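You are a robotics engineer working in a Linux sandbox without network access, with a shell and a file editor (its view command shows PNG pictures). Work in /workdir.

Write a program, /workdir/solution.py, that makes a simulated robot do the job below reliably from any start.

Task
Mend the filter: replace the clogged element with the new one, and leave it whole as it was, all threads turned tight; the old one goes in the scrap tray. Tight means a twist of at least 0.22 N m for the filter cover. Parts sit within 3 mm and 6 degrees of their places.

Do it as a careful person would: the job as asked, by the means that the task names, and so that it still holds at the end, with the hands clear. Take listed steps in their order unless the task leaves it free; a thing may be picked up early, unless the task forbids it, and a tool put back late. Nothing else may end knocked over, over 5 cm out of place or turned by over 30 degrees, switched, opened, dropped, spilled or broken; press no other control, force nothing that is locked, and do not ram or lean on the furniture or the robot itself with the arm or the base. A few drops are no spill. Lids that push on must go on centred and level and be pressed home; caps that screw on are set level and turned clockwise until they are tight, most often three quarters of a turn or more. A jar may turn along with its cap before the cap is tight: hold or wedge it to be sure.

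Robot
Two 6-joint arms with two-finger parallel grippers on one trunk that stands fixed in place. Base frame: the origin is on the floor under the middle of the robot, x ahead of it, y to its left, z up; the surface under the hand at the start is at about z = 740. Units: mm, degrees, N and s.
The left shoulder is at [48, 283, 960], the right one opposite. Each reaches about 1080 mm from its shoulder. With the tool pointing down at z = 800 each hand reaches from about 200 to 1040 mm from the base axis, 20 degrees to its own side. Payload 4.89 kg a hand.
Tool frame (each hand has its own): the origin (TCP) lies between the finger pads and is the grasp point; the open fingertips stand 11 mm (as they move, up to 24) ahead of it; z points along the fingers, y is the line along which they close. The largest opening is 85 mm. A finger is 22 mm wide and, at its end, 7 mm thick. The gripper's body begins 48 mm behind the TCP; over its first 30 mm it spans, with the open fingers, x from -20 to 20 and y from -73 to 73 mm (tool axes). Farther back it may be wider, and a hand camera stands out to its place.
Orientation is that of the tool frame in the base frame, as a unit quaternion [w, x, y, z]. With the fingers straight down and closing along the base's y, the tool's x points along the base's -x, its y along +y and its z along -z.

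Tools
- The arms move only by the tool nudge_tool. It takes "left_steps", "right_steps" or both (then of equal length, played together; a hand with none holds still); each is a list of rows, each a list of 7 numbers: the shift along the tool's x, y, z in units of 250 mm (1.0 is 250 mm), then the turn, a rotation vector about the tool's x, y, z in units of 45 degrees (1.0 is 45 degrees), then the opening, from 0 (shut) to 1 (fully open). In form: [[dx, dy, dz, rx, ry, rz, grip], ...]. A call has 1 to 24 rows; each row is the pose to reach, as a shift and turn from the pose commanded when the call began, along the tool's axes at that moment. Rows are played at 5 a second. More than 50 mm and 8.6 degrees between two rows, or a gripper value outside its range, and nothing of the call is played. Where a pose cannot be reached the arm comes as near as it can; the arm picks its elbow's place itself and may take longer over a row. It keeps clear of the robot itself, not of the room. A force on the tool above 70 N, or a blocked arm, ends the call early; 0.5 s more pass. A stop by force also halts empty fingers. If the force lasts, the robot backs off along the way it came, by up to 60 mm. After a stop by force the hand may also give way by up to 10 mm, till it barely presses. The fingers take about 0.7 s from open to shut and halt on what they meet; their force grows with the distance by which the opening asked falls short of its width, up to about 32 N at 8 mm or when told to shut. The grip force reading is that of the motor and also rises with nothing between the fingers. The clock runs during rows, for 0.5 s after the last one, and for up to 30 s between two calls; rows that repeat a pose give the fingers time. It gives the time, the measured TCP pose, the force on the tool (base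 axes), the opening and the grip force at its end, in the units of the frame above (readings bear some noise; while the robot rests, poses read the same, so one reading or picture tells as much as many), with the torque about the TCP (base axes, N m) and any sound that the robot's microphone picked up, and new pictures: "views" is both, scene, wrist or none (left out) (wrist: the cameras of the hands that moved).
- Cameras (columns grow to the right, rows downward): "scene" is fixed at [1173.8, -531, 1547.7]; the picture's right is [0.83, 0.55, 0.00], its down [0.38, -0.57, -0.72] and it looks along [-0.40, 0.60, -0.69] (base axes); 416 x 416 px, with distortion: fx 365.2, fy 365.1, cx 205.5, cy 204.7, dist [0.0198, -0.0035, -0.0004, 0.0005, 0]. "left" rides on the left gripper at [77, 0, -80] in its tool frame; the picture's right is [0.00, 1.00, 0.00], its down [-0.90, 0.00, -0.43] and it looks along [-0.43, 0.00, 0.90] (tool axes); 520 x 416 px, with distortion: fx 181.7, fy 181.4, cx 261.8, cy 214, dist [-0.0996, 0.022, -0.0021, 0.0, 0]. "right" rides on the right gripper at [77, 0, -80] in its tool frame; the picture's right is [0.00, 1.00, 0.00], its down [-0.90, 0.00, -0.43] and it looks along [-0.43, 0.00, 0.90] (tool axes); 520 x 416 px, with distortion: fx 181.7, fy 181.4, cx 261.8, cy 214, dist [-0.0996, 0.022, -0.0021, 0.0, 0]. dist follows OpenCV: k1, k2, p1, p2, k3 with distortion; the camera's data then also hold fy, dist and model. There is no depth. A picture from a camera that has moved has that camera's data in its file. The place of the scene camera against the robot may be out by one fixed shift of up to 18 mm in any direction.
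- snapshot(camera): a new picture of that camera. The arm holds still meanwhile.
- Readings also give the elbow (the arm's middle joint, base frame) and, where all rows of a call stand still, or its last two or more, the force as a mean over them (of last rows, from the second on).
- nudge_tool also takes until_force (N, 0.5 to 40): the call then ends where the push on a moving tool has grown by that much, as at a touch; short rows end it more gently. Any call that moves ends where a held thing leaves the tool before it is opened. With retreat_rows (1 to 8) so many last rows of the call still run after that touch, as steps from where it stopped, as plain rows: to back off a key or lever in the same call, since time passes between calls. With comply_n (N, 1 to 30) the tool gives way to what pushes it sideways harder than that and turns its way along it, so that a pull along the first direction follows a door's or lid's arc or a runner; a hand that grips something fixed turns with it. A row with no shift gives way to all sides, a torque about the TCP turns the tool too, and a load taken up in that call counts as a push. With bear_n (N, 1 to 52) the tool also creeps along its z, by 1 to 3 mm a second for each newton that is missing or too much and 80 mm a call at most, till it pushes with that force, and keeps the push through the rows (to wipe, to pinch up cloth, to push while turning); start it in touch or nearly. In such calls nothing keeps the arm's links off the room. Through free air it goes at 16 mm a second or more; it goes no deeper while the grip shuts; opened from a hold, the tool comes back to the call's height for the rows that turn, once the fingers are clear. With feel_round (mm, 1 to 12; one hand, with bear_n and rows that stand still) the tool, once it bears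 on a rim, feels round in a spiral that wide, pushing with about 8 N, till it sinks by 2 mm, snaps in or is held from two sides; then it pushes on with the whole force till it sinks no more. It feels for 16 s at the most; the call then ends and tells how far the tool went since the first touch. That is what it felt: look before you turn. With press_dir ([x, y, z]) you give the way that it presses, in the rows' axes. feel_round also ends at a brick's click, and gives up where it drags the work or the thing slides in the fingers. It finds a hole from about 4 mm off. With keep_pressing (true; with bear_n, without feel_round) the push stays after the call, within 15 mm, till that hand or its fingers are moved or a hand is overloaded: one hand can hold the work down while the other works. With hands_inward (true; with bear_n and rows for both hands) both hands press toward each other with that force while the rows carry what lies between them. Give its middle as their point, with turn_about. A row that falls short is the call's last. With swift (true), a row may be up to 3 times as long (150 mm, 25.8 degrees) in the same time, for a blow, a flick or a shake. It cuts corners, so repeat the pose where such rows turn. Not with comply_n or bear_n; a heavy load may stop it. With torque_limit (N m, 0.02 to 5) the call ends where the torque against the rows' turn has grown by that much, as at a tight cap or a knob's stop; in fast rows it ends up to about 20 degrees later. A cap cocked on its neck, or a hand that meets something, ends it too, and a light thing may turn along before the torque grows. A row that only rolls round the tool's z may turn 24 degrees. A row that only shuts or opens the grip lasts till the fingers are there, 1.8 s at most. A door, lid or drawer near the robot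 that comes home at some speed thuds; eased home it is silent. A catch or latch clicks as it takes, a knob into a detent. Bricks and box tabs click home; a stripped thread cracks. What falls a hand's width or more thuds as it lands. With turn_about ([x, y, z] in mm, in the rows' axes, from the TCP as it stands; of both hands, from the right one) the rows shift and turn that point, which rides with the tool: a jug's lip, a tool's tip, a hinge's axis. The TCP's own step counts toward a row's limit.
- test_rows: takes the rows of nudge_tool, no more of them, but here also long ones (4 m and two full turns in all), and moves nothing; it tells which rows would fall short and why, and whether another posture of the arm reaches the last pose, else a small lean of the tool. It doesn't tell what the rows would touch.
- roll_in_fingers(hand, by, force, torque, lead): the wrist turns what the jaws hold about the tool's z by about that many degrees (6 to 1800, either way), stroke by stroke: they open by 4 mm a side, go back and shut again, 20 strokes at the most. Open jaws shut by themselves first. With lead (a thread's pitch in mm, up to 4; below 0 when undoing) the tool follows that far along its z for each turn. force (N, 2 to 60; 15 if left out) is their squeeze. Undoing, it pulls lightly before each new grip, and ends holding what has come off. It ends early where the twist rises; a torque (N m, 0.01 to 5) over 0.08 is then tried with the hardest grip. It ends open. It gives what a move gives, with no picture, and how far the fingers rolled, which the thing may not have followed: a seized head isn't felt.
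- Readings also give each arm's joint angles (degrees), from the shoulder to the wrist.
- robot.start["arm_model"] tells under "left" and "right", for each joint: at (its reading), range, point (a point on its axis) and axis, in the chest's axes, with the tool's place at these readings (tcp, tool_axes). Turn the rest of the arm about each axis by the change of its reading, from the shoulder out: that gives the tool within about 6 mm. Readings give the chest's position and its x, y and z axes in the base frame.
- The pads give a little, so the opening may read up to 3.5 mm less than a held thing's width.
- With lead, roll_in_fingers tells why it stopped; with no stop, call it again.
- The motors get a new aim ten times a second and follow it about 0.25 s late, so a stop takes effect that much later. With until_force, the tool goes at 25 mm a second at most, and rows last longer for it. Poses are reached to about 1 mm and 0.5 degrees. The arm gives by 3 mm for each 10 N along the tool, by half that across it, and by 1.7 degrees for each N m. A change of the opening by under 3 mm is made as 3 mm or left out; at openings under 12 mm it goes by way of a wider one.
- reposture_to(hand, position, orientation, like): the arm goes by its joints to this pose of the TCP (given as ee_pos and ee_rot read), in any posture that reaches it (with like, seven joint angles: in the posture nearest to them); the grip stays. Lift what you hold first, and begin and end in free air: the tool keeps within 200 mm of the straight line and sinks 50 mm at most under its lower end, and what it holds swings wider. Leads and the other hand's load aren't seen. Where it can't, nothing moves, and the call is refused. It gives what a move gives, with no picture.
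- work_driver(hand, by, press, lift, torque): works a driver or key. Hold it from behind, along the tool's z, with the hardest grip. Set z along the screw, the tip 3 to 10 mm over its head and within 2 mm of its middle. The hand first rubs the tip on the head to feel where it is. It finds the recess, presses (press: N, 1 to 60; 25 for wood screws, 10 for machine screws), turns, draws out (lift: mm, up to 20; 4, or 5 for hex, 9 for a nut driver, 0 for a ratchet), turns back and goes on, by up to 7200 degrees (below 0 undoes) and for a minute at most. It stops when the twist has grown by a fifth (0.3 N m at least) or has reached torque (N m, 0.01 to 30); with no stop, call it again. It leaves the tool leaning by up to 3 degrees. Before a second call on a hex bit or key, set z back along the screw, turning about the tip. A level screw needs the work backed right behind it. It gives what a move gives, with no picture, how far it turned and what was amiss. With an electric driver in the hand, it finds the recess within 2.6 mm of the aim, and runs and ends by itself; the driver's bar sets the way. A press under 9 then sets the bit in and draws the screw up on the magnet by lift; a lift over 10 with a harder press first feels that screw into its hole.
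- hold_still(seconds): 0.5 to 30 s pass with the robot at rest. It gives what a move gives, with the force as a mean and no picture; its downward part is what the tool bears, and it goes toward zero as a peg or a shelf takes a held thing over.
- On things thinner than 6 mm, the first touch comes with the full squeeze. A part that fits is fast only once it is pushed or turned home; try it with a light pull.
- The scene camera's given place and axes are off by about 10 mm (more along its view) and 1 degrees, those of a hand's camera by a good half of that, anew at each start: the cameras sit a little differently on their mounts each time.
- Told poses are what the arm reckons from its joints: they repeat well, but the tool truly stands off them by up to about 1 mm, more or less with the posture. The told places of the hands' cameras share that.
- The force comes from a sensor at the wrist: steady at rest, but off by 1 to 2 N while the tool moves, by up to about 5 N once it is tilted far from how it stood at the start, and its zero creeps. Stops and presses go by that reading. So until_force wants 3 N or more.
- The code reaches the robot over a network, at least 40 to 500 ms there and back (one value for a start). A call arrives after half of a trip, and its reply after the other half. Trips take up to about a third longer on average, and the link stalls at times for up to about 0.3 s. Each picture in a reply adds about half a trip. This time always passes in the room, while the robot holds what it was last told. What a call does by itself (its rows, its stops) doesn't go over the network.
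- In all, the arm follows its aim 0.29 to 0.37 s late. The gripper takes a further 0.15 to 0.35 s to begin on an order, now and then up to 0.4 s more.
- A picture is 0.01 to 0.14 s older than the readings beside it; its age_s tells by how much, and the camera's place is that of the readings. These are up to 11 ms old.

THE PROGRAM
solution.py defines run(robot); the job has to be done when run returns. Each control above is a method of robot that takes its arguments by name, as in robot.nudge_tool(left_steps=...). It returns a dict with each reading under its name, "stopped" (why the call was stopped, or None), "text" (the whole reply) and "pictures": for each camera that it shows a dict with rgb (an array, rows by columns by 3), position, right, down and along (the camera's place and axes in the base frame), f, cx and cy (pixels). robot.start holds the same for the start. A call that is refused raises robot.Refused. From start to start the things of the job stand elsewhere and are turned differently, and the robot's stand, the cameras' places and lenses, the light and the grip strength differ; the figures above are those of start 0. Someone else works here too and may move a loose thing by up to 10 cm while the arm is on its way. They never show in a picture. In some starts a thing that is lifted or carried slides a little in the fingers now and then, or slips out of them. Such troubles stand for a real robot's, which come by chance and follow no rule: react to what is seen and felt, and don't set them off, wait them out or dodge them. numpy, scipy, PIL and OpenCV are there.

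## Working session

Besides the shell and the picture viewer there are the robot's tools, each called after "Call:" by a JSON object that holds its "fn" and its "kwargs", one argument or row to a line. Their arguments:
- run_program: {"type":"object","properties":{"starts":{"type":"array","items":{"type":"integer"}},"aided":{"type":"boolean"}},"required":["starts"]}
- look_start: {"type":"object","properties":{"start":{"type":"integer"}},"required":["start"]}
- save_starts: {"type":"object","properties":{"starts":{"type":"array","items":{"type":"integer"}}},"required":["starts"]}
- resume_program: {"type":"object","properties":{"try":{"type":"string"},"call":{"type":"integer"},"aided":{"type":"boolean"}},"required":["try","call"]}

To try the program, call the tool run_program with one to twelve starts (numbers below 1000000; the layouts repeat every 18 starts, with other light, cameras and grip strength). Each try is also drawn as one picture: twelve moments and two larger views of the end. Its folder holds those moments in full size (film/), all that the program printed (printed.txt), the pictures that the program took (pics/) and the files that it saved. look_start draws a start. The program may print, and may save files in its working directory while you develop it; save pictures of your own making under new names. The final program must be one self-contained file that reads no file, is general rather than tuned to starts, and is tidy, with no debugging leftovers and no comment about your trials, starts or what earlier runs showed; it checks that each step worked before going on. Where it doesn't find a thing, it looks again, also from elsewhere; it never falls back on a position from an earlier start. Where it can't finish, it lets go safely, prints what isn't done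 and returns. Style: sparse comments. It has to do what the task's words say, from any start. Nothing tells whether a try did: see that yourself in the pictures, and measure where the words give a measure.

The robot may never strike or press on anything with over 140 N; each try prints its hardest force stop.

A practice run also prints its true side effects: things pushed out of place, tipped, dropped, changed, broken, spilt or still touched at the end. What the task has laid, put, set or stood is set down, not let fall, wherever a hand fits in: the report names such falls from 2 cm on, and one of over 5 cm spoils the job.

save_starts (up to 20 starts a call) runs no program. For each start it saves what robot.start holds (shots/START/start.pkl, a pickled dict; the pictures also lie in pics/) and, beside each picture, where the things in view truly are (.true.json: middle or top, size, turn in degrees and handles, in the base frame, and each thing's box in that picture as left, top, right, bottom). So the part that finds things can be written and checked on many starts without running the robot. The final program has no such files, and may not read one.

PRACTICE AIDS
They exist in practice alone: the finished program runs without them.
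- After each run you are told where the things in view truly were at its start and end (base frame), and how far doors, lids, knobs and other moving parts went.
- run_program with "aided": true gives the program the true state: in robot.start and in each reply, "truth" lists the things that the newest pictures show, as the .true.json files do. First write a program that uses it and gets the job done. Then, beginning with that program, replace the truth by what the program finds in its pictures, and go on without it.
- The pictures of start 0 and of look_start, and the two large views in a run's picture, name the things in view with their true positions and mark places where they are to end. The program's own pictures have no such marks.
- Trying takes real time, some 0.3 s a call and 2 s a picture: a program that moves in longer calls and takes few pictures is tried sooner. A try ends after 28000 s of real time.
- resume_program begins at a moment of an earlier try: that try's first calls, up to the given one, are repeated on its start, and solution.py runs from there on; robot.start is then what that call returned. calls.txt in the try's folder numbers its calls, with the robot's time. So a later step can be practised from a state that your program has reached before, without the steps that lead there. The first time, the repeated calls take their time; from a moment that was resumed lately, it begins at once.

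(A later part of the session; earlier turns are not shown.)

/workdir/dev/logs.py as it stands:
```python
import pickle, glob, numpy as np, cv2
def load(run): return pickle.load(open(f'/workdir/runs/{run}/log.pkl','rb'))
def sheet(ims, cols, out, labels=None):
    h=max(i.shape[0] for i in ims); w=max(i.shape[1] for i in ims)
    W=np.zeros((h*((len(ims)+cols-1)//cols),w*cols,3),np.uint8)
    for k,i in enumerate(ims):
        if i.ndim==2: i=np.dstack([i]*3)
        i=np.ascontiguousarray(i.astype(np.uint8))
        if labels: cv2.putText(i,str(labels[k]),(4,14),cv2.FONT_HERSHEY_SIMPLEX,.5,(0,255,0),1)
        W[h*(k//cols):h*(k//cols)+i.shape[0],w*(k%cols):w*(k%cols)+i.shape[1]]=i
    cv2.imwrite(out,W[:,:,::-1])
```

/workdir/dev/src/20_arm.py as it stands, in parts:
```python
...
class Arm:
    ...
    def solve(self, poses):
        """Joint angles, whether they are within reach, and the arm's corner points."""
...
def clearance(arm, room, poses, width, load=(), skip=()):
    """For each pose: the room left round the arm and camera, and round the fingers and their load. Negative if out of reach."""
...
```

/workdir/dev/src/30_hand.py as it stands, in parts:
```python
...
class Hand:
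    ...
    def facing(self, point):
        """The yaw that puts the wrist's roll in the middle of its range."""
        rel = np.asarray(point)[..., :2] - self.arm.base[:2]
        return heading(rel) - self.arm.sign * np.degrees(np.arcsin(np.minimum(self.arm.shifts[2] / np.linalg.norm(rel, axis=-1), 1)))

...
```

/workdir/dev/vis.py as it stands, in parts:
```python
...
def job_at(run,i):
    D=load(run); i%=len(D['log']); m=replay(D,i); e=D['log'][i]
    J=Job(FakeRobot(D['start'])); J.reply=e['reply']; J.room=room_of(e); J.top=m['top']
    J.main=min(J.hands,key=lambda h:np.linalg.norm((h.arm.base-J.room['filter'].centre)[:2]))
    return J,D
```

Call:
{"fn": "run_program", "kwargs": {
  "starts": [125,134,122,123,135,136,137,138,139,140,141,142],
  "aided": true
}}

```text
start 125: the program ran to its end; ended at 800 s after 398 calls; force stops 0; side effects: none; picture: runs/041_start125/film.png
truly, at the start (base frame, mm): new element middle [812.0, 352.0, 780.0], turned -100.0 degrees; filter cover middle [870.0, 110.0, 848.0], turned 90.0 degrees; scrap tray top [860.0, -140.0, 744.0], turned 92.0 degrees; leaflet middle [641.0, 170.0, 873.0], turned 89.0 degrees; wipes carton middle [530.0, 580.0, 795.0], turned 84.0 degrees; scrap tray middle [860.0, -140.0, 756.0], turned 92.0 degrees
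truly, at the end (base frame, mm): filter cover middle [870.0, 110.0, 848.0], turned 6.0 degrees; clogged element middle [857.0, -140.0, 784.0], turned 91.0 degrees; scrap tray top [860.0, -140.0, 744.0], turned 92.0 degrees; wipes carton middle [530.0, 580.0, 795.0], turned 84.0 degrees
pics 44 cpu 30 []

start 134: the program ran to its end; ended at 820 s after 437 calls; force stops 0; side effects: none; picture: runs/041_start134/film.png
truly, at the start (base frame, mm): new element middle [768.0, 177.0, 780.0], turned -173.0 degrees; filter cover middle [770.0, 60.0, 848.0], turned 90.0 degrees; scrap tray top [760.0, -190.0, 744.0], turned 92.0 degrees; leaflet middle [489.0, 46.0, 873.0], turned 87.0 degrees; wipes carton middle [430.0, 530.0, 795.0], turned 84.0 degrees; scrap tray middle [760.0, -190.0, 756.0], turned 92.0 degrees
truly, at the end (base frame, mm): filter cover middle [770.0, 60.0, 848.0], turned 9.0 degrees; clogged element middle [756.0, -190.0, 784.0], turned 90.0 degrees; scrap tray top [760.0, -190.0, 744.0], turned 92.0 degrees; wipes carton middle [430.0, 530.0, 795.0], turned 84.0 degrees
pics 52 cpu 40 [' Dropped  [769.3  61.1 899.6   9.8  -0.2]']

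start 122: the program ran to its end; ended at 1297 s after 700 calls; force stops 0; side effects: none; picture: runs/041_start122/film.png
truly, at the start (base frame, mm): new element middle [934.0, 174.0, 780.0], turned 160.0 degrees; filter cover middle [870.0, 60.0, 848.0], turned 90.0 degrees; scrap tray top [860.0, -190.0, 744.0], turned 92.0 degrees; leaflet middle [612.0, 113.0, 873.0], turned 74.0 degrees; scrap tray middle [860.0, -190.0, 756.0], turned 92.0 degrees; wipes carton middle [530.0, 530.0, 795.0], turned 84.0 degrees
truly, at the end (base frame, mm): new element middle [870.0, 61.0, 806.0], turned 152.0 degrees; bypass valve middle [870.0, 61.0, 851.0], turned 91.0 degrees; hold-down spring middle [870.0, 61.0, 867.0], turned 91.0 degrees; filter cover middle [871.0, 240.0, 777.0], turned 86.0 degrees; clogged element middle [859.0, -186.0, 784.0], turned 95.0 degrees; scrap tray top [860.0, -190.0, 744.0], turned 92.0 degrees
Not done (cannot move the cover). Not in place: the cover.
pics 100 cpu 91 [' Dropped  [852.  -83.  927.1   3.3  20.3]', ' Astray cannot move the cover [870.5 240.3 847.5  -3.1   0.1']

start 123: the program ran to its end; ended at 1935 s after 822 calls; force stops 0; side effects: none; picture: runs/041_start123/film.png
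truly, at the start (base frame, mm): new element middle [906.0, -53.0, 780.0], turned 119.0 degrees; filter cover middle [770.0, -40.0, 848.0], turned 90.0 degrees; scrap tray top [760.0, -290.0, 744.0], turned 92.0 degrees; leaflet middle [502.0, -90.0, 873.0], turned 103.0 degrees; scrap tray middle [760.0, -290.0, 756.0], turned 92.0 degrees; wipes carton middle [430.0, 430.0, 795.0], turned 84.0 degrees
truly, at the end (base frame, mm): new element middle [770.0, -39.0, 806.0], turned 26.0 degrees; bypass valve middle [770.0, -40.0, 851.0], turned 106.0 degrees; hold-down spring middle [770.0, -40.0, 867.0], turned 106.0 degrees; filter cover middle [770.0, -40.0, 848.0], turned -22.0 degrees; clogged element middle [756.0, -290.0, 784.0], turned 87.0 degrees; scrap tray top [760.0, -290.0, 744.0], turned 92.0 degrees; wipes carton middle [430.0, 430.0, 795.0], turned 84.0 degrees
pics 134 cpu 97 [' Dropped  [835.1 -43.5 932.5  12.4  -0.1]', ' Bumped a finger met something on the way down to the new el', ' Bumped a finger met something on the way down to the new el', ' Bumped a finger met something on the way down to the new el', ' Bumped a finger met something on the way down to the new el', ' Bumped a finger met something on the way down to the new el', ' Bumped a finger met something on the way down to the new el', ' NoWay no free way for the left hand [ 751.  -276.8  850.5  ']

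start 135: the program ran to its end; ended at 797 s after 386 calls; force stops 0; side effects: none; picture: runs/041_start135/film.png
truly, at the start (base frame, mm): new element middle [804.0, 163.0, 780.0], turned 162.0 degrees; filter cover middle [820.0, -40.0, 848.0], turned 90.0 degrees; scrap tray top [810.0, -290.0, 744.0], turned 92.0 degrees; leaflet middle [567.0, -87.0, 873.0], turned 80.0 degrees; wipes carton middle [480.0, 430.0, 795.0], turned 84.0 degrees; scrap tray middle [810.0, -290.0, 756.0], turned 92.0 degrees
truly, at the end (base frame, mm): new element middle [820.0, -40.0, 806.0], turned 167.0 degrees; bypass valve middle [819.0, -40.0, 851.0], turned 89.0 degrees; filter cover middle [726.0, 132.0, 777.0], turned -114.0 degrees; clogged element middle [809.0, -290.0, 784.0], turned 88.0 degrees; scrap tray top [810.0, -290.0, 744.0], turned 92.0 degrees; wipes carton middle [480.0, 430.0, 795.0], turned 84.0 degrees
Not done (cannot reach the spring). Not in place: the spring, the cover.
pics 64 cpu 57 [' Dropped  [ 822.9  -45.2 1012.1   17.1    0. ]', ' Changed  [819.5 -39.9 915.4  17.7   0. ]', ' Bumped a finger met something on the way down to the spring', ' Astray cannot reach the spring [ 809.4 -289.1  879.5   -0.2']

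start 136: the program ran to its end; ended at 961 s after 453 calls; force stops 0; side effects: none; picture: runs/041_start136/film.png
truly, at the start (base frame, mm): new element middle [998.0, 264.0, 780.0], turned 110.0 degrees; filter cover middle [820.0, 60.0, 848.0], turned 90.0 degrees; scrap tray top [810.0, -190.0, 744.0], turned 92.0 degrees; leaflet middle [582.0, 72.0, 873.0], turned 101.0 degrees; wipes carton middle [480.0, 530.0, 795.0], turned 84.0 degrees
truly, at the end (base frame, mm): filter cover middle [820.0, 60.0, 848.0], turned 14.0 degrees; clogged element middle [810.0, -189.0, 784.0], turned 91.0 degrees; scrap tray top [810.0, -190.0, 744.0], turned 92.0 degrees; wipes carton middle [480.0, 530.0, 795.0], turned 84.0 degrees
pics 53 cpu 43 [' Dropped  [818.1  59.7 907.8   8.9   9.8]']

start 137: the program ran to its end; ended at 804 s after 386 calls; force stops 0; side effects: none; picture: runs/041_start137/film.png
truly, at the start (base frame, mm): new element middle [833.0, 176.0, 780.0], turned 69.0 degrees; filter cover middle [820.0, 60.0, 848.0], turned 90.0 degrees; scrap tray top [810.0, -190.0, 744.0], turned 92.0 degrees; leaflet middle [538.0, 114.0, 873.0], turned 84.0 degrees; wipes carton middle [480.0, 530.0, 795.0], turned 84.0 degrees; scrap tray middle [810.0, -190.0, 756.0], turned 92.0 degrees
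truly, at the end (base frame, mm): filter cover middle [820.0, 60.0, 848.0], turned 99.0 degrees; clogged element middle [808.0, -190.0, 784.0], turned 89.0 degrees; scrap tray top [810.0, -190.0, 744.0], turned 92.0 degrees
pics 42 cpu 35 []

start 138: the program ran to its end; ended at 752 s after 372 calls; force stops 0; side effects: none; picture: runs/041_start138/film.png
truly, at the start (base frame, mm): new element middle [736.0, 169.0, 780.0], turned -80.0 degrees; filter cover middle [770.0, 10.0, 848.0], turned 90.0 degrees; scrap tray top [760.0, -240.0, 744.0], turned 92.0 degrees; leaflet middle [504.0, 68.0, 873.0], turned 80.0 degrees; scrap tray middle [760.0, -240.0, 756.0], turned 92.0 degrees; wipes carton middle [430.0, 480.0, 795.0], turned 84.0 degrees
truly, at the end (base frame, mm): filter cover middle [770.0, 10.0, 848.0], turned 99.0 degrees; clogged element middle [763.0, -238.0, 784.0], turned 87.0 degrees; scrap tray top [760.0, -240.0, 744.0], turned 92.0 degrees
pics 44 cpu 34 []

start 139: the program ran to its end; ended at 1776 s after 792 calls; force stops 0; side effects: none; picture: runs/041_start139/film.png
truly, at the start (base frame, mm): new element middle [904.0, 234.0, 780.0], turned -88.0 degrees; filter cover middle [870.0, 60.0, 848.0], turned 90.0 degrees; scrap tray top [860.0, -190.0, 744.0], turned 92.0 degrees; leaflet middle [602.0, 60.0, 873.0], turned 89.0 degrees
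truly, at the end (base frame, mm): new element middle [870.0, 60.0, 806.0], turned -107.0 degrees; bypass valve middle [870.0, 60.0, 851.0], turned 90.0 degrees; hold-down spring middle [870.0, 60.0, 867.0], turned 90.0 degrees; filter cover middle [872.0, 254.0, 777.0], turned 87.0 degrees; clogged element middle [860.0, -190.0, 784.0], turned 89.0 degrees; scrap tray top [860.0, -190.0, 744.0], turned 92.0 degrees; wipes carton middle [530.0, 530.0, 795.0], turned 84.0 degrees
Not done (cannot move the cover). Not in place: the cover.
pics 124 cpu 105 [' Dropped  [903.7 235.8 854.6  -3.7   0. ]', ' Dropped  [870.1  65.1 933.5 -14.9   0.3]', ' Dropped  [869.2 239.3 837.5  -3.1   0. ]', ' Astray cannot move the cover [ 859.7 -189.5  854.2    6.8  ']

start 140: the program ran to its end; ended at 1332 s after 684 calls; force stops 0; side effects: none; picture: runs/041_start140/film.png
truly, at the start (base frame, mm): new element middle [934.0, 174.0, 780.0], turned 160.0 degrees; filter cover middle [870.0, 60.0, 848.0], turned 90.0 degrees; scrap tray top [860.0, -190.0, 744.0], turned 92.0 degrees; leaflet middle [612.0, 113.0, 873.0], turned 74.0 degrees; wipes carton middle [530.0, 530.0, 795.0], turned 84.0 degrees
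truly, at the end (base frame, mm): new element middle [870.0, 60.0, 806.0], turned 153.0 degrees; bypass valve middle [870.0, 60.0, 851.0], turned 90.0 degrees; hold-down spring middle [870.0, 59.0, 867.0], turned 90.0 degrees; filter cover middle [900.0, 240.0, 777.0], turned 104.0 degrees; clogged element middle [856.0, -190.0, 784.0], turned 90.0 degrees; scrap tray top [860.0, -190.0, 744.0], turned 92.0 degrees; wipes carton middle [530.0, 530.0, 795.0], turned 84.0 degrees
Not done (cannot move the cover). Not in place: the cover.
pics 101 cpu 86 [' Bumped something under the cover [869.9 240.6 821.8  -3.2  ', ' Bumped something under the cover [869.  240.  822.1  -3.2  ', ' Astray cannot move the cover [899.4 240.2 846.9  -3.3   0. ']

start 141: the program ran to its end; ended at 910 s after 396 calls; force stops 0; side effects: none; picture: runs/041_start141/film.png
truly, at the start (base frame, mm): new element middle [906.0, -53.0, 780.0], turned 119.0 degrees; filter cover middle [770.0, -40.0, 848.0], turned 90.0 degrees; scrap tray top [760.0, -290.0, 744.0], turned 92.0 degrees; leaflet middle [502.0, -90.0, 873.0], turned 103.0 degrees; wipes carton middle [430.0, 430.0, 795.0], turned 84.0 degrees; scrap tray middle [760.0, -290.0, 756.0], turned 92.0 degrees
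truly, at the end (base frame, mm): new element middle [770.0, -39.0, 806.0], turned 122.0 degrees; filter cover middle [770.0, -40.0, 848.0], turned 10.0 degrees; clogged element middle [760.0, -289.0, 784.0], turned 86.0 degrees; scrap tray top [760.0, -290.0, 744.0], turned 92.0 degrees; wipes carton middle [430.0, 430.0, 795.0], turned 84.0 degrees
pics 45 cpu 38 []

start 142: the program ran to its end; ended at 737 s after 371 calls; force stops 0; side effects: none; picture: runs/041_start142/film.png
truly, at the start (base frame, mm): new element middle [918.0, 177.0, 780.0], turned -9.0 degrees; filter cover middle [820.0, 10.0, 848.0], turned 90.0 degrees; scrap tray top [810.0, -240.0, 744.0], turned 92.0 degrees; leaflet middle [528.0, -80.0, 873.0], turned 91.0 degrees; wipes carton middle [480.0, 480.0, 795.0], turned 84.0 degrees
truly, at the end (base frame, mm): filter cover middle [820.0, 10.0, 848.0], turned 103.0 degrees; clogged element middle [810.0, -239.0, 784.0], turned 90.0 degrees; scrap tray top [810.0, -240.0, 744.0], turned 92.0 degrees; wipes carton middle [480.0, 480.0, 795.0], turned 84.0 degrees
pics 42 cpu 33 []
```

```bash
cd /workdir; for r in 122 123 135; do echo "=== $r"; awk '/!!/{on=1} on{print}' runs/041_start$r/trace.txt | grep -v 'look #\|grip_cover\|turn_cover\|sink : True\|set_down' | cut -c1-165 | head -$([ $r = 122 ] && echo 50 || echo 75); done
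```

```text
=== 122
  386   !! Dropped  [852.  -83.  927.1   3.3  20.3]
  386 recover 
  386   let_go 
  392 search ['old element']
  392   spot old element: [857.6 -78.7 780.1] t0 off [ 0.6 -0.7  0.1] true t0 0.85 0.77
  392   examine old element
  404     spot old element: [857.6 -76.8 780.1] t0 off [0.6 1.2 0.1] true t0 0.62 0.56
  404     spot old element: [857.8 -79.2 780.1] t0 off [ 0.8 -1.2  0.1] true t0 0.81 0.68
  423     old element: [857.4 -78.4 780.1] t0 off [ 0.4 -0.4  0.1] true t0
  423 scrap old element
  423   take old element right pick [857.4 -78.4 820.8  14.3   0. ] place [ 861.2 -186.8  824.8    7.     0. ] tilt 0.0 cost 66
  433       confirm old element: old element: [857.5 -78.7 780.1] t0 off [ 0.5 -0.7  0.1] true t0 q 0.88 0.79
  446       note_grip old element: held [-0.1 -0.3 40.8] pitch 0.0 w 39.4 true [ 0.1  0.7 40.9] t0
  460     confirm tray: tray: [ 859.  -185.8  740. ] t0 off [ -1.    4.2 -16. ] true t0 q 0.72 1.08
  471 check 
  482     confirm tray: tray: [ 860.4 -185.5  740. ] t0 off [  0.4   4.5 -16. ] true t0 q 0.90 0.83
  482     confirm old element: old element: [ 858.8 -185.8  784.1] t0 off [-0.2  0.2  0.1] true t0 q 0.48 0.79
  482 install new element
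  482   take new element left pick [934.2 174.8 820.8  -7.2   0. ] place [871.1  60.2 846.8 -15.2   0. ] tilt 0.0 cost 22
  507       confirm new element: new element: [935.4 174.5 780.1] t0 off [1.4 0.5 0.1] true t0 q 0.80 0.80
  519       note_grip new element: held [ 0.9  0.4 40.5] pitch -0.5 w 40.2 true [ 1.4  0.3 40.6] t0
  530   insert  left pick [934.2 174.8 820.8  -7.2   0. ] place [871.1  60.2 846.8 -15.2   0. ] tilt 0.0 cost 22
  531       check_grip : held [ 0.9  0.4 40.5] pitch -0.5 w 40.2 true [ 1.5  0.2 40.3] t0
  576 check 
  584     confirm new element: new element: [871.2  60.6 806.8] t0 off [1.2 0.6 0.8] true t0 q 0.65 0.16
  584 install valve
  584   take valve left pick [930.8 300.2 773.1 -14.1   0. ] place [871.2  60.4 871.1 -15.2   0. ] tilt 0.0 cost 2
  599       confirm valve: valve: [930.9 299.8 753. ] t0 off [ 1.9 -0.2 -0. ] true t0 q 0.99 0.39 rider 0.47
  607       note_grip valve: held [ 0.2  0.4 20.6] pitch 0.0 w 32.0 true [ 2.1  0.3 20.6] t0
  624   insert  left pick [930.8 300.2 773.1 -14.1   0. ] place [871.2  60.4 871.1 -15.2   0. ] tilt 0.0 cost 2
  625       check_grip : held [ 0.2  0.4 20.6] pitch 0.0 w 31.6 true [ 2.1  0.1 20.2] t0
  652 check 
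  662     confirm valve: valve: [870.8  61.  852.5] t0 off [ 0.8 -0.   1.5] true t0 q 0.98 0.38 rider 0.56
  662 install cover
  662   bring_near cover
  662     take cover left pick [841.2 240.4 796.4  -3.3   0. ] place [871.1 240.2 796.4  -3.2   0. ] tilt 0.0 cost 90
  680         confirm cover: cover: [841.1 240.7 777.1] t0 off [ 1.1 -0.3  0.1] true t0 q 0.89 0.97
  694         note_grip cover: held [ 0.2  0.4 19.5] pitch -0.2 w 58.1 true [ 1.3  0.2 19.6] t0
  709       confirm cover: cover: [870.6 240.2 777.1] t0 off [0.6 0.2 0.1] true t0 q 0.88 0.98
  709 install cover
  709   bring_near cover
  709     take cover left pick [870.6 240.2 796.4  -3.2   0. ] place [871.1 240.2 796.4  -3.2   0. ] tilt 0.0 cost 90
  715         confirm cover: cover: [870.4 240.2 777.1] t0 off [0.4 0.2 0.1] true t0 q 0.89 0.97
  726         note_grip cover: held [ 0.   0.4 19.3] pitch 0.0 w 58.1 true [ 0.4  0.6 19.4] t0
  740       confirm cover: cover: [872.4 240.6 777.1] t0 off [0.4 0.6 0.1] true t0 q 0.88 0.97
  740 install cover
  740   bring_near cover
  740     take cover left pick [872.4 240.6 796.4  -3.2   0. ] place [871.1 240.2 796.4  -3.2   0. ] tilt 0.0 cost 90
  747         confirm cover: cover: [872.5 240.3 777.1] t0 off [0.5 0.3 0.1] true t0 q 0.88 0.97
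  761         note_grip cover: held [-0.3  0.4 19. ] pitch 0.0 w 58.1 true [ 1.2 -0.1 19.1] t0
=== 123
  462   !! Dropped  [835.1 -43.5 932.5  12.4  -0.1]
  462 recover 
  462   let_go 
  468 search ['new element']
  468   spot new element: [903.1 -51.5 759.5] t90 h178 off [ 3.1 -1.5 -0.5] true t90 0.67 0.99
  468   examine new element
  480     spot new element: [899.7 -51.3 759.5] t90 h-179 off [-0.3 -1.3 -0.5] true t90 0.80 1.00
  480     spot new element: [902.1 -50.9 759.5] t90 h-3 off [ 2.1 -0.9 -0.5] true t90 0.70 0.97
  503     new element: [899.  -50.9 759.5] t90 h178 off [-1.  -0.9 -0.5] true t90
  503 check 
  524     confirm tray: tray: [ 760.3 -289.5  740. ] t0 off [  0.3   0.5 -16. ] true t0 q 0.96 0.88
  524     confirm old element: old element: [ 756.2 -290.1  784.1] t0 off [ 0.2 -0.1  0.1] true t0 q 0.39 0.78
  524 install new element
  524   bring_near new element
  524     take new element left pick [ 878.7  -50.2  769.6 -182.   -30. ] place [905.4 -25.4 769.6 135.  -30. ] tilt 90 cost 305
  555         confirm new element: new element: [900.3 -50.  759.5] t90 h177 off [ 0.3  0.  -0.5] true t90 q 0.88 1.00
  562       !! Bumped a finger met something on the way down to the new element [ 879.7  -48.8  776.1 -182.8  -29.6]
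  562 recover a finger met something on the way down to the new element
  562   let_go 
  568 search ['new element']
  568   spot new element: [900.3 -50.7 759.5] t90 h-3 off [ 0.3 -0.7 -0.5] true t90 0.82 0.97
  568   examine new element
  585     spot new element: [903.6 -50.8 759.5] t90 h177 off [ 3.6 -0.8 -0.5] true t90 0.72 0.97
  585     spot new element: [899.6 -50.5 759.5] t90 h1 off [-0.4 -0.5 -0.5] true t90 0.81 1.00
  621     new element: [898.9 -50.8 759.5] t90 h178 off [-1.1 -0.8 -0.5] true t90
  621 check 
  643     confirm tray: tray: [ 760.5 -289.4  740. ] t0 off [  0.5   0.6 -16. ] true t0 q 0.97 0.87
  643     confirm old element: old element: [ 756.5 -290.2  784.1] t0 off [ 0.5 -0.2  0.1] true t0 q 0.41 0.79
  643 install new element
  643   bring_near new element
  643     take new element left pick [ 878.6  -50.2  769.6 -181.9  -30. ] place [905.4 -25.4 769.6 135.  -30. ] tilt 90 cost 336
  670         confirm new element: new element: [900.4 -50.8 759.5] t90 h177 off [ 0.4 -0.8 -0.5] true t90 q 0.87 0.98
  676       !! Bumped a finger met something on the way down to the new element [ 879.8  -49.4  776.1 -183.1  -29.7]
  676 recover a finger met something on the way down to the new element
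  676   let_go 
  682 search ['new element']
  682   spot new element: [902.6 -50.6 759.5] t90 h-4 off [ 2.6 -0.6 -0.5] true t90 0.80 0.95
  682   examine new element
  699     spot new element: [903.7 -49.8 759.5] t90 h-2 off [ 3.7  0.2 -0.5] true t90 0.71 0.96
  699     spot new element: [899.2 -50.3 759.5] t90 h180 off [-0.8 -0.3 -0.5] true t90 0.79 1.00
  735     new element: [898.8 -50.7 759.5] t90 h178 off [-1.2 -0.7 -0.5] true t90
  735 check 
  756     confirm tray: tray: [ 760.5 -289.5  740. ] t0 off [  0.5   0.5 -16. ] true t0 q 0.96 0.87
  756     confirm old element: old element: [ 756.2 -290.2  784.1] t0 off [ 0.2 -0.2  0.1] true t0 q 0.42 0.79
  756 install new element
  756   bring_near new element
  756     take new element left pick [ 878.5  -50.1  769.6 -181.9  -30. ] place [905.4 -25.4 769.6 135.  -30. ] tilt 90 cost 395
  783         confirm new element: new element: [900.1 -51.1 759.5] t90 h178 off [ 0.1 -1.1 -0.5] true t90 q 0.87 0.96
  790       !! Bumped a finger met something on the way down to the new element [ 879.5  -50.5  776.2 -181.9  -29.8]
  790 recover a finger met something on the way down to the new element
  790   let_go 
  796 search ['new element']
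  796   spot new element: [901.8 -51.2 759.5] t90 h179 off [ 1.8 -1.2 -0.5] true t90 0.82 0.97
  796   examine new element
  814     spot new element: [903.1 -50.3 759.5] t90 h176 off [ 3.1 -0.3 -0.5] true t90 0.73 0.95
  814     spot new element: [899.9 -51.4 759.5] t90 h-1 off [-0.1 -1.4 -0.5] true t90 0.80 1.00
  848     new element: [898.7 -51.  759.5] t90 h178 off [-1.3 -1.  -0.5] true t90
  848 check 
  870     confirm tray: tray: [ 760.3 -289.7  740. ] t0 off [  0.3   0.3 -16. ] true t0 q 0.97 0.87
  870     confirm old element: old element: [ 756.3 -290.4  784.1] t0 off [ 0.3 -0.4  0.1] true t0 q 0.40 0.79
  870 install new element
  870   bring_near new element
  870     take new element left pick [ 878.4  -50.2  769.6 -182.   -30. ] place [905.4 -25.4 769.6 135.  -30. ] tilt 90 cost 397
  897         confirm new element: new element: [900.2 -51.1 759.5] t90 h178 off [ 0.2 -1.1 -0.5] true t90 q 0.87 1.00
  904       !! Bumped a finger met something on the way down to the new element [ 879.4  -50.4  776.3 -181.7  -29.7]
  904 recover a finger met something on the way down to the new element
  904   let_go 
  910 search ['new element']
  910   spot new element: [900.9 -50.6 759.5] t90 h-1 off [ 0.9 -0.6 -0.5] true t90 0.77 0.96
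  910   examine new element
  928     spot new element: [904.  -50.  759.5] t90 h176 off [ 4.   0.  -0.5] true t90 0.72 0.95
  928     spot new element: [900.7 -50.3 759.5] t90 h-3 off [ 0.7 -0.3 -0.5] true t90 0.80 1.00
  964     new element: [898.8 -50.9 759.5] t90 h178 off [-1.2 -0.9 -0.5] true t90
  964 check 
  986     confirm tray: tray: [ 760.3 -289.4  740. ] t0 off [  0.3   0.6 -16. ] true t0 q 0.96 0.87
=== 135
  234     !! Dropped  [ 822.9  -45.2 1012.1   17.1    0. ]
  234 recover 
  234   let_go 
  240 search ['cover']
  240   spot cover: [725.3 133.3 777. ] t180 off [-0.7  1.3  0. ] true t180 0.87 0.86
  240   examine cover
  250     spot cover: [725.1 132.7 777. ] t180 off [-0.9  0.7  0. ] true t180 0.81 0.89
  250     spot cover: [726.4 133.6 777. ] t180 off [0.4 1.6 0. ] true t180 0.90 0.92
  270     cover: [725.7 132.3 777. ] t180 off [-0.3  0.3  0. ] true t180
  270 bring_near valve
  270   take valve right pick [819.6 -39.3 871.1  17.6   0. ] place [ 729.6 -159.3  773.1   10.5    0. ] tilt 0.0 cost 105
  287       confirm valve: valve: [819.9 -39.2 851. ] t0 off [-0.1  0.8  0. ] true t0 q 0.83 0.83
  287     !! Changed  [819.5 -39.9 915.4  17.7   0. ]
  289 search ['spring']
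  289   spot spring none 
  295   spot spring none 
  300   spot spring none 
  304   spot spring: [ 616.8 -287.5  750.5] t90 h-98 off [-115.2 -429.5   -5.5] true t180 0.86 0.31
  304   examine spring
  314     spot spring: [ 788.9 -338.1  754.5] t90 h90 off [  56.9 -480.1   -1.5] true t180 0.72 1.08
  314     spot spring: [ 596.7 -309.6  750.5] t90 h-158 off [-135.3 -451.6   -5.5] true t180 0.91 0.32
  333     spring: [ 614.2 -300.6  742. ] t0 off [-117.8 -442.6  -14. ] true t180
  333 bring_near valve
  333   take valve right pick [819.9 -39.2 871.1  17.6   0. ] place [ 729.6 -159.3  773.1   10.5    0. ] tilt 0.0 cost 105
  354       confirm valve: valve: [820.3 -39.1 851. ] t0 off [0.3 0.9 0. ] true t0 q 0.81 0.81
  361       note_grip valve: held [-0.2  0.1 19.9] pitch -0.3 w 31.6 true [ 0.4 -0.7 19.9] t0
  384     confirm valve: valve: [ 729.7 -159.   753. ] t0 off [0.7 1.  0. ] true t0 q 0.70 0.80
  384 scrap old element
  384   take old element right pick [819.6 -39.3 846.7   2.6   0. ] place [ 810.  -287.   824.8   -0.1    0. ] tilt 0.0 cost 53
  398       confirm old element: old element: [819.8 -39.3 806. ] t0 off [-0.2  0.7  0. ] true t0 q 0.66 0.14
  411       note_grip old element: held [ 0.8 -0.  40.8] pitch 0.0 w 38.9 true [ 0.5 -0.3 40.8] t1
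  430     confirm tray: tray: [ 809.3 -289.   740. ] t0 off [ -0.7   1.  -16. ] true t0 q 0.69 1.09
  441 check 
  450     confirm tray: tray: [ 809.7 -289.   740. ] t0 off [ -0.3   1.  -16. ] true t0 q 0.96 0.84
  450     confirm old element: old element: [ 808.9 -288.9  784.1] t0 off [-0.1  1.1  0.1] true t0 q 0.58 0.81
  450 install new element
  450   bring_near new element
  450     take new element right pick [801.5 161.3 820.2  45.   10. ] place [ 908.  -160.6  820.2   38.4   10. ] tilt 0.0 cost 169
  482         confirm new element: new element: [803.  164.  780.1] t0 off [0.  1.  0.1] true t0 q 0.81 0.81
  492         note_grip new element: held [ 5.1  0.  39.7] pitch -10.0 w 39.5 true [ 5.8 -0.5 39.7] t0
  521       confirm new element: new element: [ 910.4 -158.5  780.1] t0 off [0.4 0.5 0.1] true t0 q 0.78 0.81
  521 install new element
  521   take new element right pick [ 910.4 -158.5  820.8    8.4    0. ] place [819.6 -39.3 846.8  17.6   0. ] tilt 0.0 cost 2
  526       confirm new element: new element: [ 910.2 -158.9  780.1] t0 off [0.2 0.1 0.1] true t0 q 0.81 0.81
  538       note_grip new element: held [-0.1  0.1 40.8] pitch -0.2 w 38.9 true [ 0.1 -0.3 40.9] t0
  550   insert  right pick [ 910.4 -158.5  820.8    8.4    0. ] place [819.6 -39.3 846.8  17.6   0. ] tilt 0.0 cost 2
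  551       check_grip : held [-0.1  0.1 43.8] pitch -0.2 w 38.9 true [-0.6 -0.3 43.3] t0
  594 check 
  602     confirm new element: new element: [819.4 -39.  806.4] t0 off [-0.6  1.   0.4] true t0 q 0.75 0.15
  602 install valve
  602   take valve right pick [ 729.7 -159.   773.1   10.6    0. ] place [819.5 -39.2 871.1  17.6   0. ] tilt 0.0 cost 1
  614       confirm valve: valve: [ 729.6 -159.3  753. ] t0 off [0.6 0.7 0. ] true t0 q 0.69 0.80
  623       note_grip valve: held [-0.7  0.1 20.5] pitch 0.5 w 31.6 true [ 0.1 -0.7 20.5] t0
  636   insert  right pick [ 729.7 -159.   773.1   10.6    0. ] place [819.5 -39.2 871.1  17.6   0. ] tilt 0.0 cost 1
  637       check_grip : held [-0.7  0.1 20.5] pitch 0.5 w 31.6 true [-0.3  0.1 20.5] t0
  658 check 
  669     confirm valve: valve: [818.8 -39.1 852.1] t0 off [-0.2  0.9  1.1] true t0 q 0.84 0.80
  669 install spring
  669   bring_near spring
  669     take spring right pick [ 625.9 -312.9  757.   -46.5  -50. ] place [ 703.6 -145.9  766.   -76.5  -50. ] tilt 0.0 cost 362
  692         confirm spring: spring: [ 616.6 -301.5  742. ] t0 off [-115.4 -443.5  -14. ] true t180 q 0.60 0.29
  698       !! Bumped a finger met something on the way down to the spring [ 628.1 -314.3  762.2  -46.4  -49.6]
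  698 recover a finger met something on the way down to the spring
  698   let_go 
  703 search ['spring']
  703   spot spring: [740.8 108.5 824.5] t90 h-170 off [  8.8 -33.5  68.5] true t180 0.53 0.98
  703   examine spring
  725     spot spring: [700.6 125.9 824.6] t90 h-66 off [-31.4 -16.1  68.6] true t180 0.50 0.63
  725     spot spring none 
  749     spring: [684.7  98.6 751.1] t0 off [-47.3 -43.4  -4.9] true t180
  749 check 
  767     confirm valve: valve: [818.7 -39.2 851.8] t0 off [-0.3  0.8  0.8] true t0 q 0.85 0.80
  767 check 
  786     confirm tray: tray: [ 810. -289.  740.] t0 off [ -0.   1. -16.] true t0 q 0.97 0.87
  786     confirm old element: old element: [ 808.9 -289.   784.1] t0 off [-0.1  1.   0.1] true t0 q 0.48 0.79
```

```bash
cd /workdir/dev; cat > t_c.py <<'E'
from vis import *
for run in ('041_start122','041_start139','041_start125','041_start135'):
    J,D=job_at(run,-1); R=J.room; h=J.main
    c=R['filter'].centre
    print(run,c,h.side,h.arm.base,h.arm.upper,h.arm.fore)
    for z in (873,900,920,940,950,960,970,990):
        P=np.array([[c[0],c[1],z,h.facing(c)+r,0] for r in (-60,0,60)])
        j,ok,_=h.arm.solve(P)
        print(z,ok,j[1],clearance(h.arm,R,P,76.)[0])
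E
python t_c.py
```

```text
041_start122 [871.12  60.17 740.  ] left [ 60.  420.  959.9] 424.98733738869316 392.05013523005886
873 [ True  True  True] [15.24 65.21 28.15 93.36 90.   -0.  ] [46.4 46.4 46.4]
900 [ True  True  True] [15.24 65.   24.63 89.63 90.   -0.  ] [73.4 73.4 73.4]
920 [ True  True  True] [15.24 65.24 21.23 86.47 90.   -0.  ] [91.14 91.14 91.14]
940 [ True  True  True] [15.24 66.01 16.75 82.76 90.   -0.  ] [85.74 85.74 85.74]
950 [False False False] [15.24 66.76 13.78 80.54 90.   -0.  ] [-99. -99. -99.]
960 [False False False] [15.24 68.    9.78 77.78 90.   -0.  ] [-99. -99. -99.]
970 [False False False] [15.24 72.02  0.   72.02 90.   -0.  ] [-99. -99. -99.]
990 [False False False] [15.24 70.7   0.   70.7  90.   -0.  ] [-99. -99. -99.]
041_start139 [869.78  59.66 740.  ] left [ 59.8 420.  960.1] 424.98214116169385 391.9666492300208
873 [ True  True  True] [15.29 65.   28.62 93.61 90.   -0.  ] [46.31 46.31 46.31]
900 [ True  True  True] [15.29 64.75 25.16 89.91 90.   -0.  ] [73.31 73.31 73.31]
920 [ True  True  True] [15.29 64.94 21.85 86.79 90.   -0.  ] [78.03 78.03 78.03]
940 [ True  True  True] [15.29 65.64 17.52 83.16 90.   -0.  ] [73.04 73.04 73.04]
950 [ True  True  True] [15.29 66.31 14.71 81.02 90.   -0.  ] [68.31 68.31 68.31]
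960 [False False False] [15.29 67.39 11.05 78.44 90.   -0.  ] [-99. -99. -99.]
970 [False False False] [15.29 69.65  4.94 74.59 90.   -0.  ] [-99. -99. -99.]
990 [False False False] [15.29 70.7   0.   70.7  90.   -0.  ] [-99. -99. -99.]
041_start125 [869.14 110.22 740.  ] left [ 60.1 420.1 959.9] 424.9767753564348 392.0827470375987
873 [ True  True  True] [12.06 59.99 38.42 98.41 90.   -0.  ] [40.97 41.   41.07]
900 [ True  True  True] [12.06 59.28 35.83 95.11 90.   -0.  ] [66.4  66.42 66.47]
920 [ True  True  True] [12.06 58.97 33.5  92.47 90.   -0.  ] [85.76 85.78 85.82]
940 [ True  True  True] [12.06 58.88 30.76 89.64 90.   -0.  ] [95.05 95.05 95.05]
950 [ True  True  True] [12.06 58.93 29.2  88.12 90.   -0.  ] [98.56 98.56 98.56]
960 [ True  True  True] [12.06 59.06 27.48 86.54 90.   -0.  ] [102.65 102.65 102.65]
970 [ True  True  True] [12.06 59.29 25.57 84.86 90.   -0.  ] [107.28 107.28 107.28]
990 [ True  True  True] [12.06 60.12 21.01 81.13 90.   -0.  ] [105.16 111.88 107.62]
041_start135 [819.63 -39.32 740.  ] right [  60.2 -420.2  960. ] 424.9931289201959 391.9790323610963
873 [ True  True  True] [ 17.56  56.63  44.94 101.57  90.    -0.  ] [61.24 61.24 61.24]
900 [ True  True  True] [17.56 55.72 42.68 98.4  90.   -0.  ] [88.24 88.24 88.24]
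920 [ True  True  True] [17.56 55.21 40.69 95.9  90.   -0.  ] [101.6 101.6 101.6]
940 [ True  True  True] [17.56 54.88 38.4  93.27 90.   -0.  ] [106.27 106.27 106.27]
950 [ True  True  True] [17.56 54.78 37.12 91.9  90.   -0.  ] [109.51 109.51 109.51]
960 [ True  True  True] [17.56 54.73 35.75 90.48 90.   -0.  ] [113.33 113.33 113.33]
970 [ True  True  True] [17.56 54.74 34.27 89.01 90.   -0.  ] [116.04 116.89 117.66]
990 [ True  True  True] [17.56 54.96 30.92 85.88 90.   -0.  ] [118.57 110.53 112.99]
```

```bash
cd /workdir; awk '/!!/{on=1} on{print}' runs/041_start135/trace.txt | grep  'look #\|spring' | cut -c1-135 | sed -n '7,32p;50,100p'; awk '/NoWay/{print NR}' runs/041_start123/trace.txt; grep -B12 -A12 NoWay runs/041_start123/trace.txt | cut -c1-150
```

```text
  287     look #22 right [819.5 -39.9 915.4  17.7   0. ]
  289 look #23 right [819.5 -39.9 915.3  17.7  -0.1]
  289 search ['spring']
  289   spot spring none 
  295   look #24 right [ 682.1 -191.5 1095.9   47.8   29.8]
  295   spot spring none 
  300   look #25 right [ 668.5   98.4 1093.9  -42.6   30.3]
  300   spot spring none 
  304   look #26 right [634.2 -14.5 961.9  24.4 -14.8]
  304   spot spring: [ 616.8 -287.5  750.5] t90 h-98 off [-115.2 -429.5   -5.5] true t180 0.86 0.31
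  304   examine spring
  308     look #27 right [ 616.4 -287.7  942.2   -0.1   -0.1]
  314     look #28 right [ 616.1 -287.7  940.  -120.5   -0. ]
  314     spot spring: [ 788.9 -338.1  754.5] t90 h90 off [  56.9 -480.1   -1.5] true t180 0.72 1.08
  314     spot spring: [ 596.7 -309.6  750.5] t90 h-158 off [-135.3 -451.6   -5.5] true t180 0.91 0.32
  319     look #29 right [ 615.7 -298.9  901.5  -91.5   -0.3]
  325     look #30 right [ 643.8 -300.   808.2   -1.2  -29.9]
  333     look #31 right [ 628.4 -306.6  814.1  148.6   15.3]
  333     spring: [ 614.2 -300.6  742. ] t0 off [-117.8 -442.6  -14. ] true t180
  354     look #32 right [820.1 -39.4 901.5  17.5   0. ]
  361       look #33 right [820.  -39.2 870.9  17.5   0.3]
  384   look #34 right [ 729.9 -159.7  803.3   10.3   -0.1]
  398     look #35 right [819.1 -39.4 907.6   2.2  -0.1]
  411       look #36 right [820.5 -38.7 846.8   2.2  -0. ]
  430   look #37 right [ 809.9 -287.4  870.    -0.2   -0.3]
  445   look #38 right [ 809.  -288.9  854.6   -0.5   -0. ]
  692       look #53 right [ 626.3 -312.6  791.2  -46.5  -49.6]
  692         confirm spring: spring: [ 616.6 -301.5  742. ] t0 off [-115.4 -443.5  -14. ] true t180 q 0.60 0.29
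  698       !! Bumped a finger met something on the way down to the spring [ 628.1 -314.3  762.2  -46.4  -49.6]
  698 recover a finger met something on the way down to the spring
  703 look #54 right [ 628.7 -314.8  881.9  -46.7  -50.1]
  703 search ['spring']
  703   spot spring: [740.8 108.5 824.5] t90 h-170 off [  8.8 -33.5  68.5] true t180 0.53 0.98
  703   examine spring
  720     look #55 right [740.6 108.8 954.9 -91.1  -0.1]
  725     look #56 right [740.8 108.8 955.   29.    0.1]
  725     spot spring: [700.6 125.9 824.6] t90 h-66 off [-31.4 -16.1  68.6] true t180 0.50 0.63
  725     spot spring none 
  732     look #57 right [689.1  99.2 900.7 -59.8   0.2]
  740     look #58 right [689.3  98.5 901.4  30.    0.1]
  749     look #59 right [689.2  99.2 851.3 179.9   0.1]
  749     spring: [684.7  98.6 751.1] t0 off [-47.3 -43.4  -4.9] true t180
  762   look #60 right [819.2 -39.1 895.1  17.7   0. ]
  767   look #61 right [ 819.2  -39.1  895.1 -102.3   -0. ]
  780   look #62 right [ 809.3 -289.1  878.7 -120.2   -0.1]
  786   look #63 right [ 809.4 -289.1  879.5   -0.2    0.1]
  786 install spring
  786   bring_near spring
  786     roll_out spring
  786       !! Astray cannot reach the spring [ 809.4 -289.1  879.5   -0.2    0.1]
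263
 1165     look #87 left [897.4 -23.4 825.9  98.8 -30.3]
 1178     look #88 left [889.2 -45.4 832.5 -21.5  15.3]
 1191     look #89 left [ 887.8  -52.7  805.5 -171.   -29.9]
 1191     new element: [900.7 -50.4 759.5] t90 h178 off [ 0.7 -0.4 -0.5] true t90
 1191 check 
 1212   look #90 left [ 744.2 -281.1  850.4  -37.9   30.3]
 1223   look #91 left [ 751.  -276.8  850.5  112.2  -30. ]
 1223     confirm tray: tray: [ 760.8 -289.9  740. ] t0 off [  0.8   0.1 -16. ] true t0 q 0.92 0.82
 1223     confirm old element: old element: [ 757.  -290.4  784.1] t0 off [ 1.  -0.4  0.1] true t0 q 0.46 0.80
 1223 install new element
 1223   bring_near new element
 1223     take new element left pick [ 880.4  -49.7  769.6 -182.   -30. ] place [905.4 -25.4 769.6 135.  -30. ] tilt 90 cost 466
 1223       !! NoWay no free way for the left hand [ 751.  -276.8  850.5  112.2  -30. ]
 1223 recover no free way for the left hand
 1223   let_go 
 1228 check 
 1233   look #92 left [ 751.7 -276.8  850.9  112.2  -30.1]
 1248   look #93 left [ 746.1 -280.8  850.4  -38.    30.1]
 1248     confirm tray: tray: [ 760.6 -289.7  740. ] t0 off [  0.6   0.3 -16. ] true t0 q 0.93 0.82
 1248     confirm old element: old element: [ 756.9 -290.2  784.1] t0 off [ 0.9 -0.2  0.1] true t0 q 0.48 0.80
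 1248 install new element
 1248   bring_near new element
 1248     take new element left pick [ 880.4  -49.7  769.6 -182.   -30. ] place [905.4 -25.4 769.6 135.  -30. ] tilt 90 cost 427
 1268       look #94 left [ 879.7  -50.1  817.9 -182.1  -30.3]
 1268         confirm new element: new element: [900.2 -50.8 759.5] t90 h178 off [ 0.2 -0.8 -0.5] true t90 q 0.87 0.96
```

```bash
cd /workdir; cat dev/logs.py; grep -n " 55[0-9]\.\| 56[0-9]\." runs/041_start123/calls.txt
```

```text
import pickle, glob, numpy as np, cv2
def load(run): return pickle.load(open(f'/workdir/runs/{run}/log.pkl','rb'))
def sheet(ims, cols, out, labels=None):
    h=max(i.shape[0] for i in ims); w=max(i.shape[1] for i in ims)
    W=np.zeros((h*((len(ims)+cols-1)//cols),w*cols,3),np.uint8)
    for k,i in enumerate(ims):
        if i.ndim==2: i=np.dstack([i]*3)
        i=np.ascontiguousarray(i.astype(np.uint8))
        if labels: cv2.putText(i,str(labels[k]),(4,14),cv2.FONT_HERSHEY_SIMPLEX,.5,(0,255,0),1)
        W[h*(k//cols):h*(k//cols)+i.shape[0],w*(k%cols):w*(k%cols)+i.shape[1]]=i
    cv2.imwrite(out,W[:,:,::-1])
249:249 553.6 s nudge_tool
250:250 554.8 s hold_still
251:251 555.1 s snapshot
252:252 556.5 s nudge_tool
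253:253 557.5 s nudge_tool
254:254 558.5 s nudge_tool
255:255 562.1 s nudge_tool
256:256 563.3 s hold_still
257:257 565.1 s nudge_tool
258:258 566.7 s nudge_tool
259:259 568.0 s hold_still
260:260 568.2 s snapshot
```

```bash
cd /workdir/dev; cat > t_d.py <<'E'
from vis import *
D=load('041_start135')
sheet([D['log'][i]['pic']['rgb'] for i in (21,29,30,31,55,59)],3,'/tmp/a.png',[21,29,30,31,55,59])
E
python t_d.py; cp ../solution.py /tmp/sol_trace.py; cat > ../solution.py <<'E'
import cv2
def run(robot):
    print(robot.start['text'][:900])
    for cam in ('scene','left','right'):
        p=robot.snapshot(camera=cam)['pictures'][cam]
        cv2.imwrite(f'my_{cam}.png',p['rgb'][:,:,::-1])
E
```

```text
(no output)
```

Call:
{"fn": "resume_program", "kwargs": {
  "try": "041_start123",
  "call": 255,
  "aided": true
}}

```text
start 123: the program ran to its end; ended at 563 s after 3 calls; force stops 0; side effects: none; picture: runs/042_start123/film.png
truly, at the start (base frame, mm): new element middle [906.0, -53.0, 780.0], turned 119.0 degrees; filter cover middle [770.0, -40.0, 848.0], turned 90.0 degrees; scrap tray top [760.0, -290.0, 744.0], turned 92.0 degrees; leaflet middle [502.0, -90.0, 873.0], turned 103.0 degrees; scrap tray middle [760.0, -290.0, 756.0], turned 92.0 degrees; wipes carton middle [430.0, 430.0, 795.0], turned 84.0 degrees
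truly, at the end (base frame, mm): new element middle [900.0, -50.0, 760.0], turned 89.0 degrees; bypass valve middle [649.0, 20.0, 753.0], turned 98.0 degrees; hold-down spring middle [649.0, 20.0, 769.0], turned 98.0 degrees; filter cover middle [740.0, 141.0, 777.0], turned 12.0 degrees; clogged element middle [756.0, -290.0, 784.0], turned 87.0 degrees; scrap tray top [760.0, -290.0, 744.0], turned 92.0 degrees; scrap tray middle [760.0, -290.0, 756.0], turned 92.0 degrees; leaflet middle [502.0, -90.0, 873.0], turned 103.0 degrees
t: 562.1
left_ee_pos: [879.5, -49.0, 776.1]
left_ee_rot: [0.008, 0.967, -0.023, 0.255]
left_wrist_force: [-1.0, -1.3, 2.4]
left_ft_torque: [0.15, 0.06, 0.09]
left_width: 65.3
left_grasp_force: 0.0
left_joint angles: [24.2, 67.6, 0.0, 50.1, 145.7, 100.2, -161.0]
left_elbow: [415.3, 252.0, 1122.0]
right_ee_pos: [469.7, -469.8, 1119.5]
right_ee_rot: [-0.002, 0.0, 1.0, 0.002]
right_wrist_force: [0.2, -0.2, -0.2]
right_ft_torque: [0.04, 0.04, -0.01]
right_width: 50.3
right_grasp_force: 0.1
right_joint angles: [-26.0, -13.7, 0.0, 105.3, 91.4, 89.9, -25.9]
right_elbow: [-27.1, -370.2, 1373.1]
left joints allow a turn about the tool's z of: [10.0, -330.0]
chest position: [-0.1, 0.0, 960.0]
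chest axes: [[1.0, 0.0, 0.0], [0.0, 1.0, 0.0], [0.0, 0.0, 1.0]]
stopped in row 13 (left hand): the force on the tool changed by as much as was asked; the commanded pose now lies on the row's line, as far along
```

View /tmp/a.png

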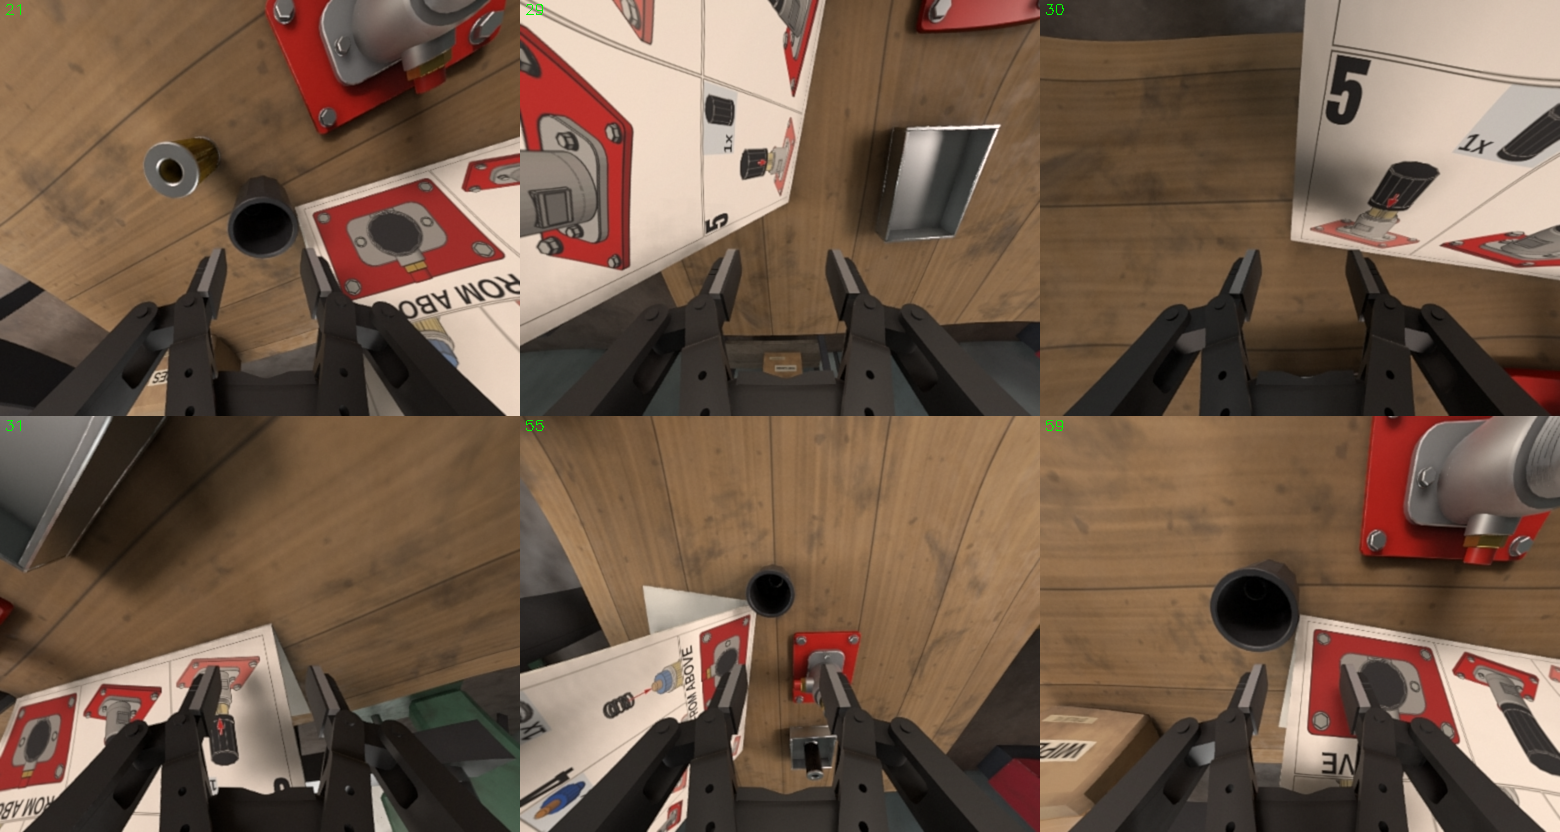

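```bash
cd /workdir; cp /tmp/sol_trace.py solution.py; python - <<'E'
import cv2,numpy as np
a=cv2.imread('runs/042_start123/my_scene.png'); b=cv2.imread('runs/042_start123/my_left.png'); c=cv2.imread('runs/042_start123/my_right.png')
a=cv2.resize(a[110:290,140:320],(720,720),interpolation=cv2.INTER_CUBIC)
b=cv2.resize(b,(900,720))
cv2.imwrite('/tmp/a.png',np.hstack([a,b]))
E
```

```text
(no output)
```

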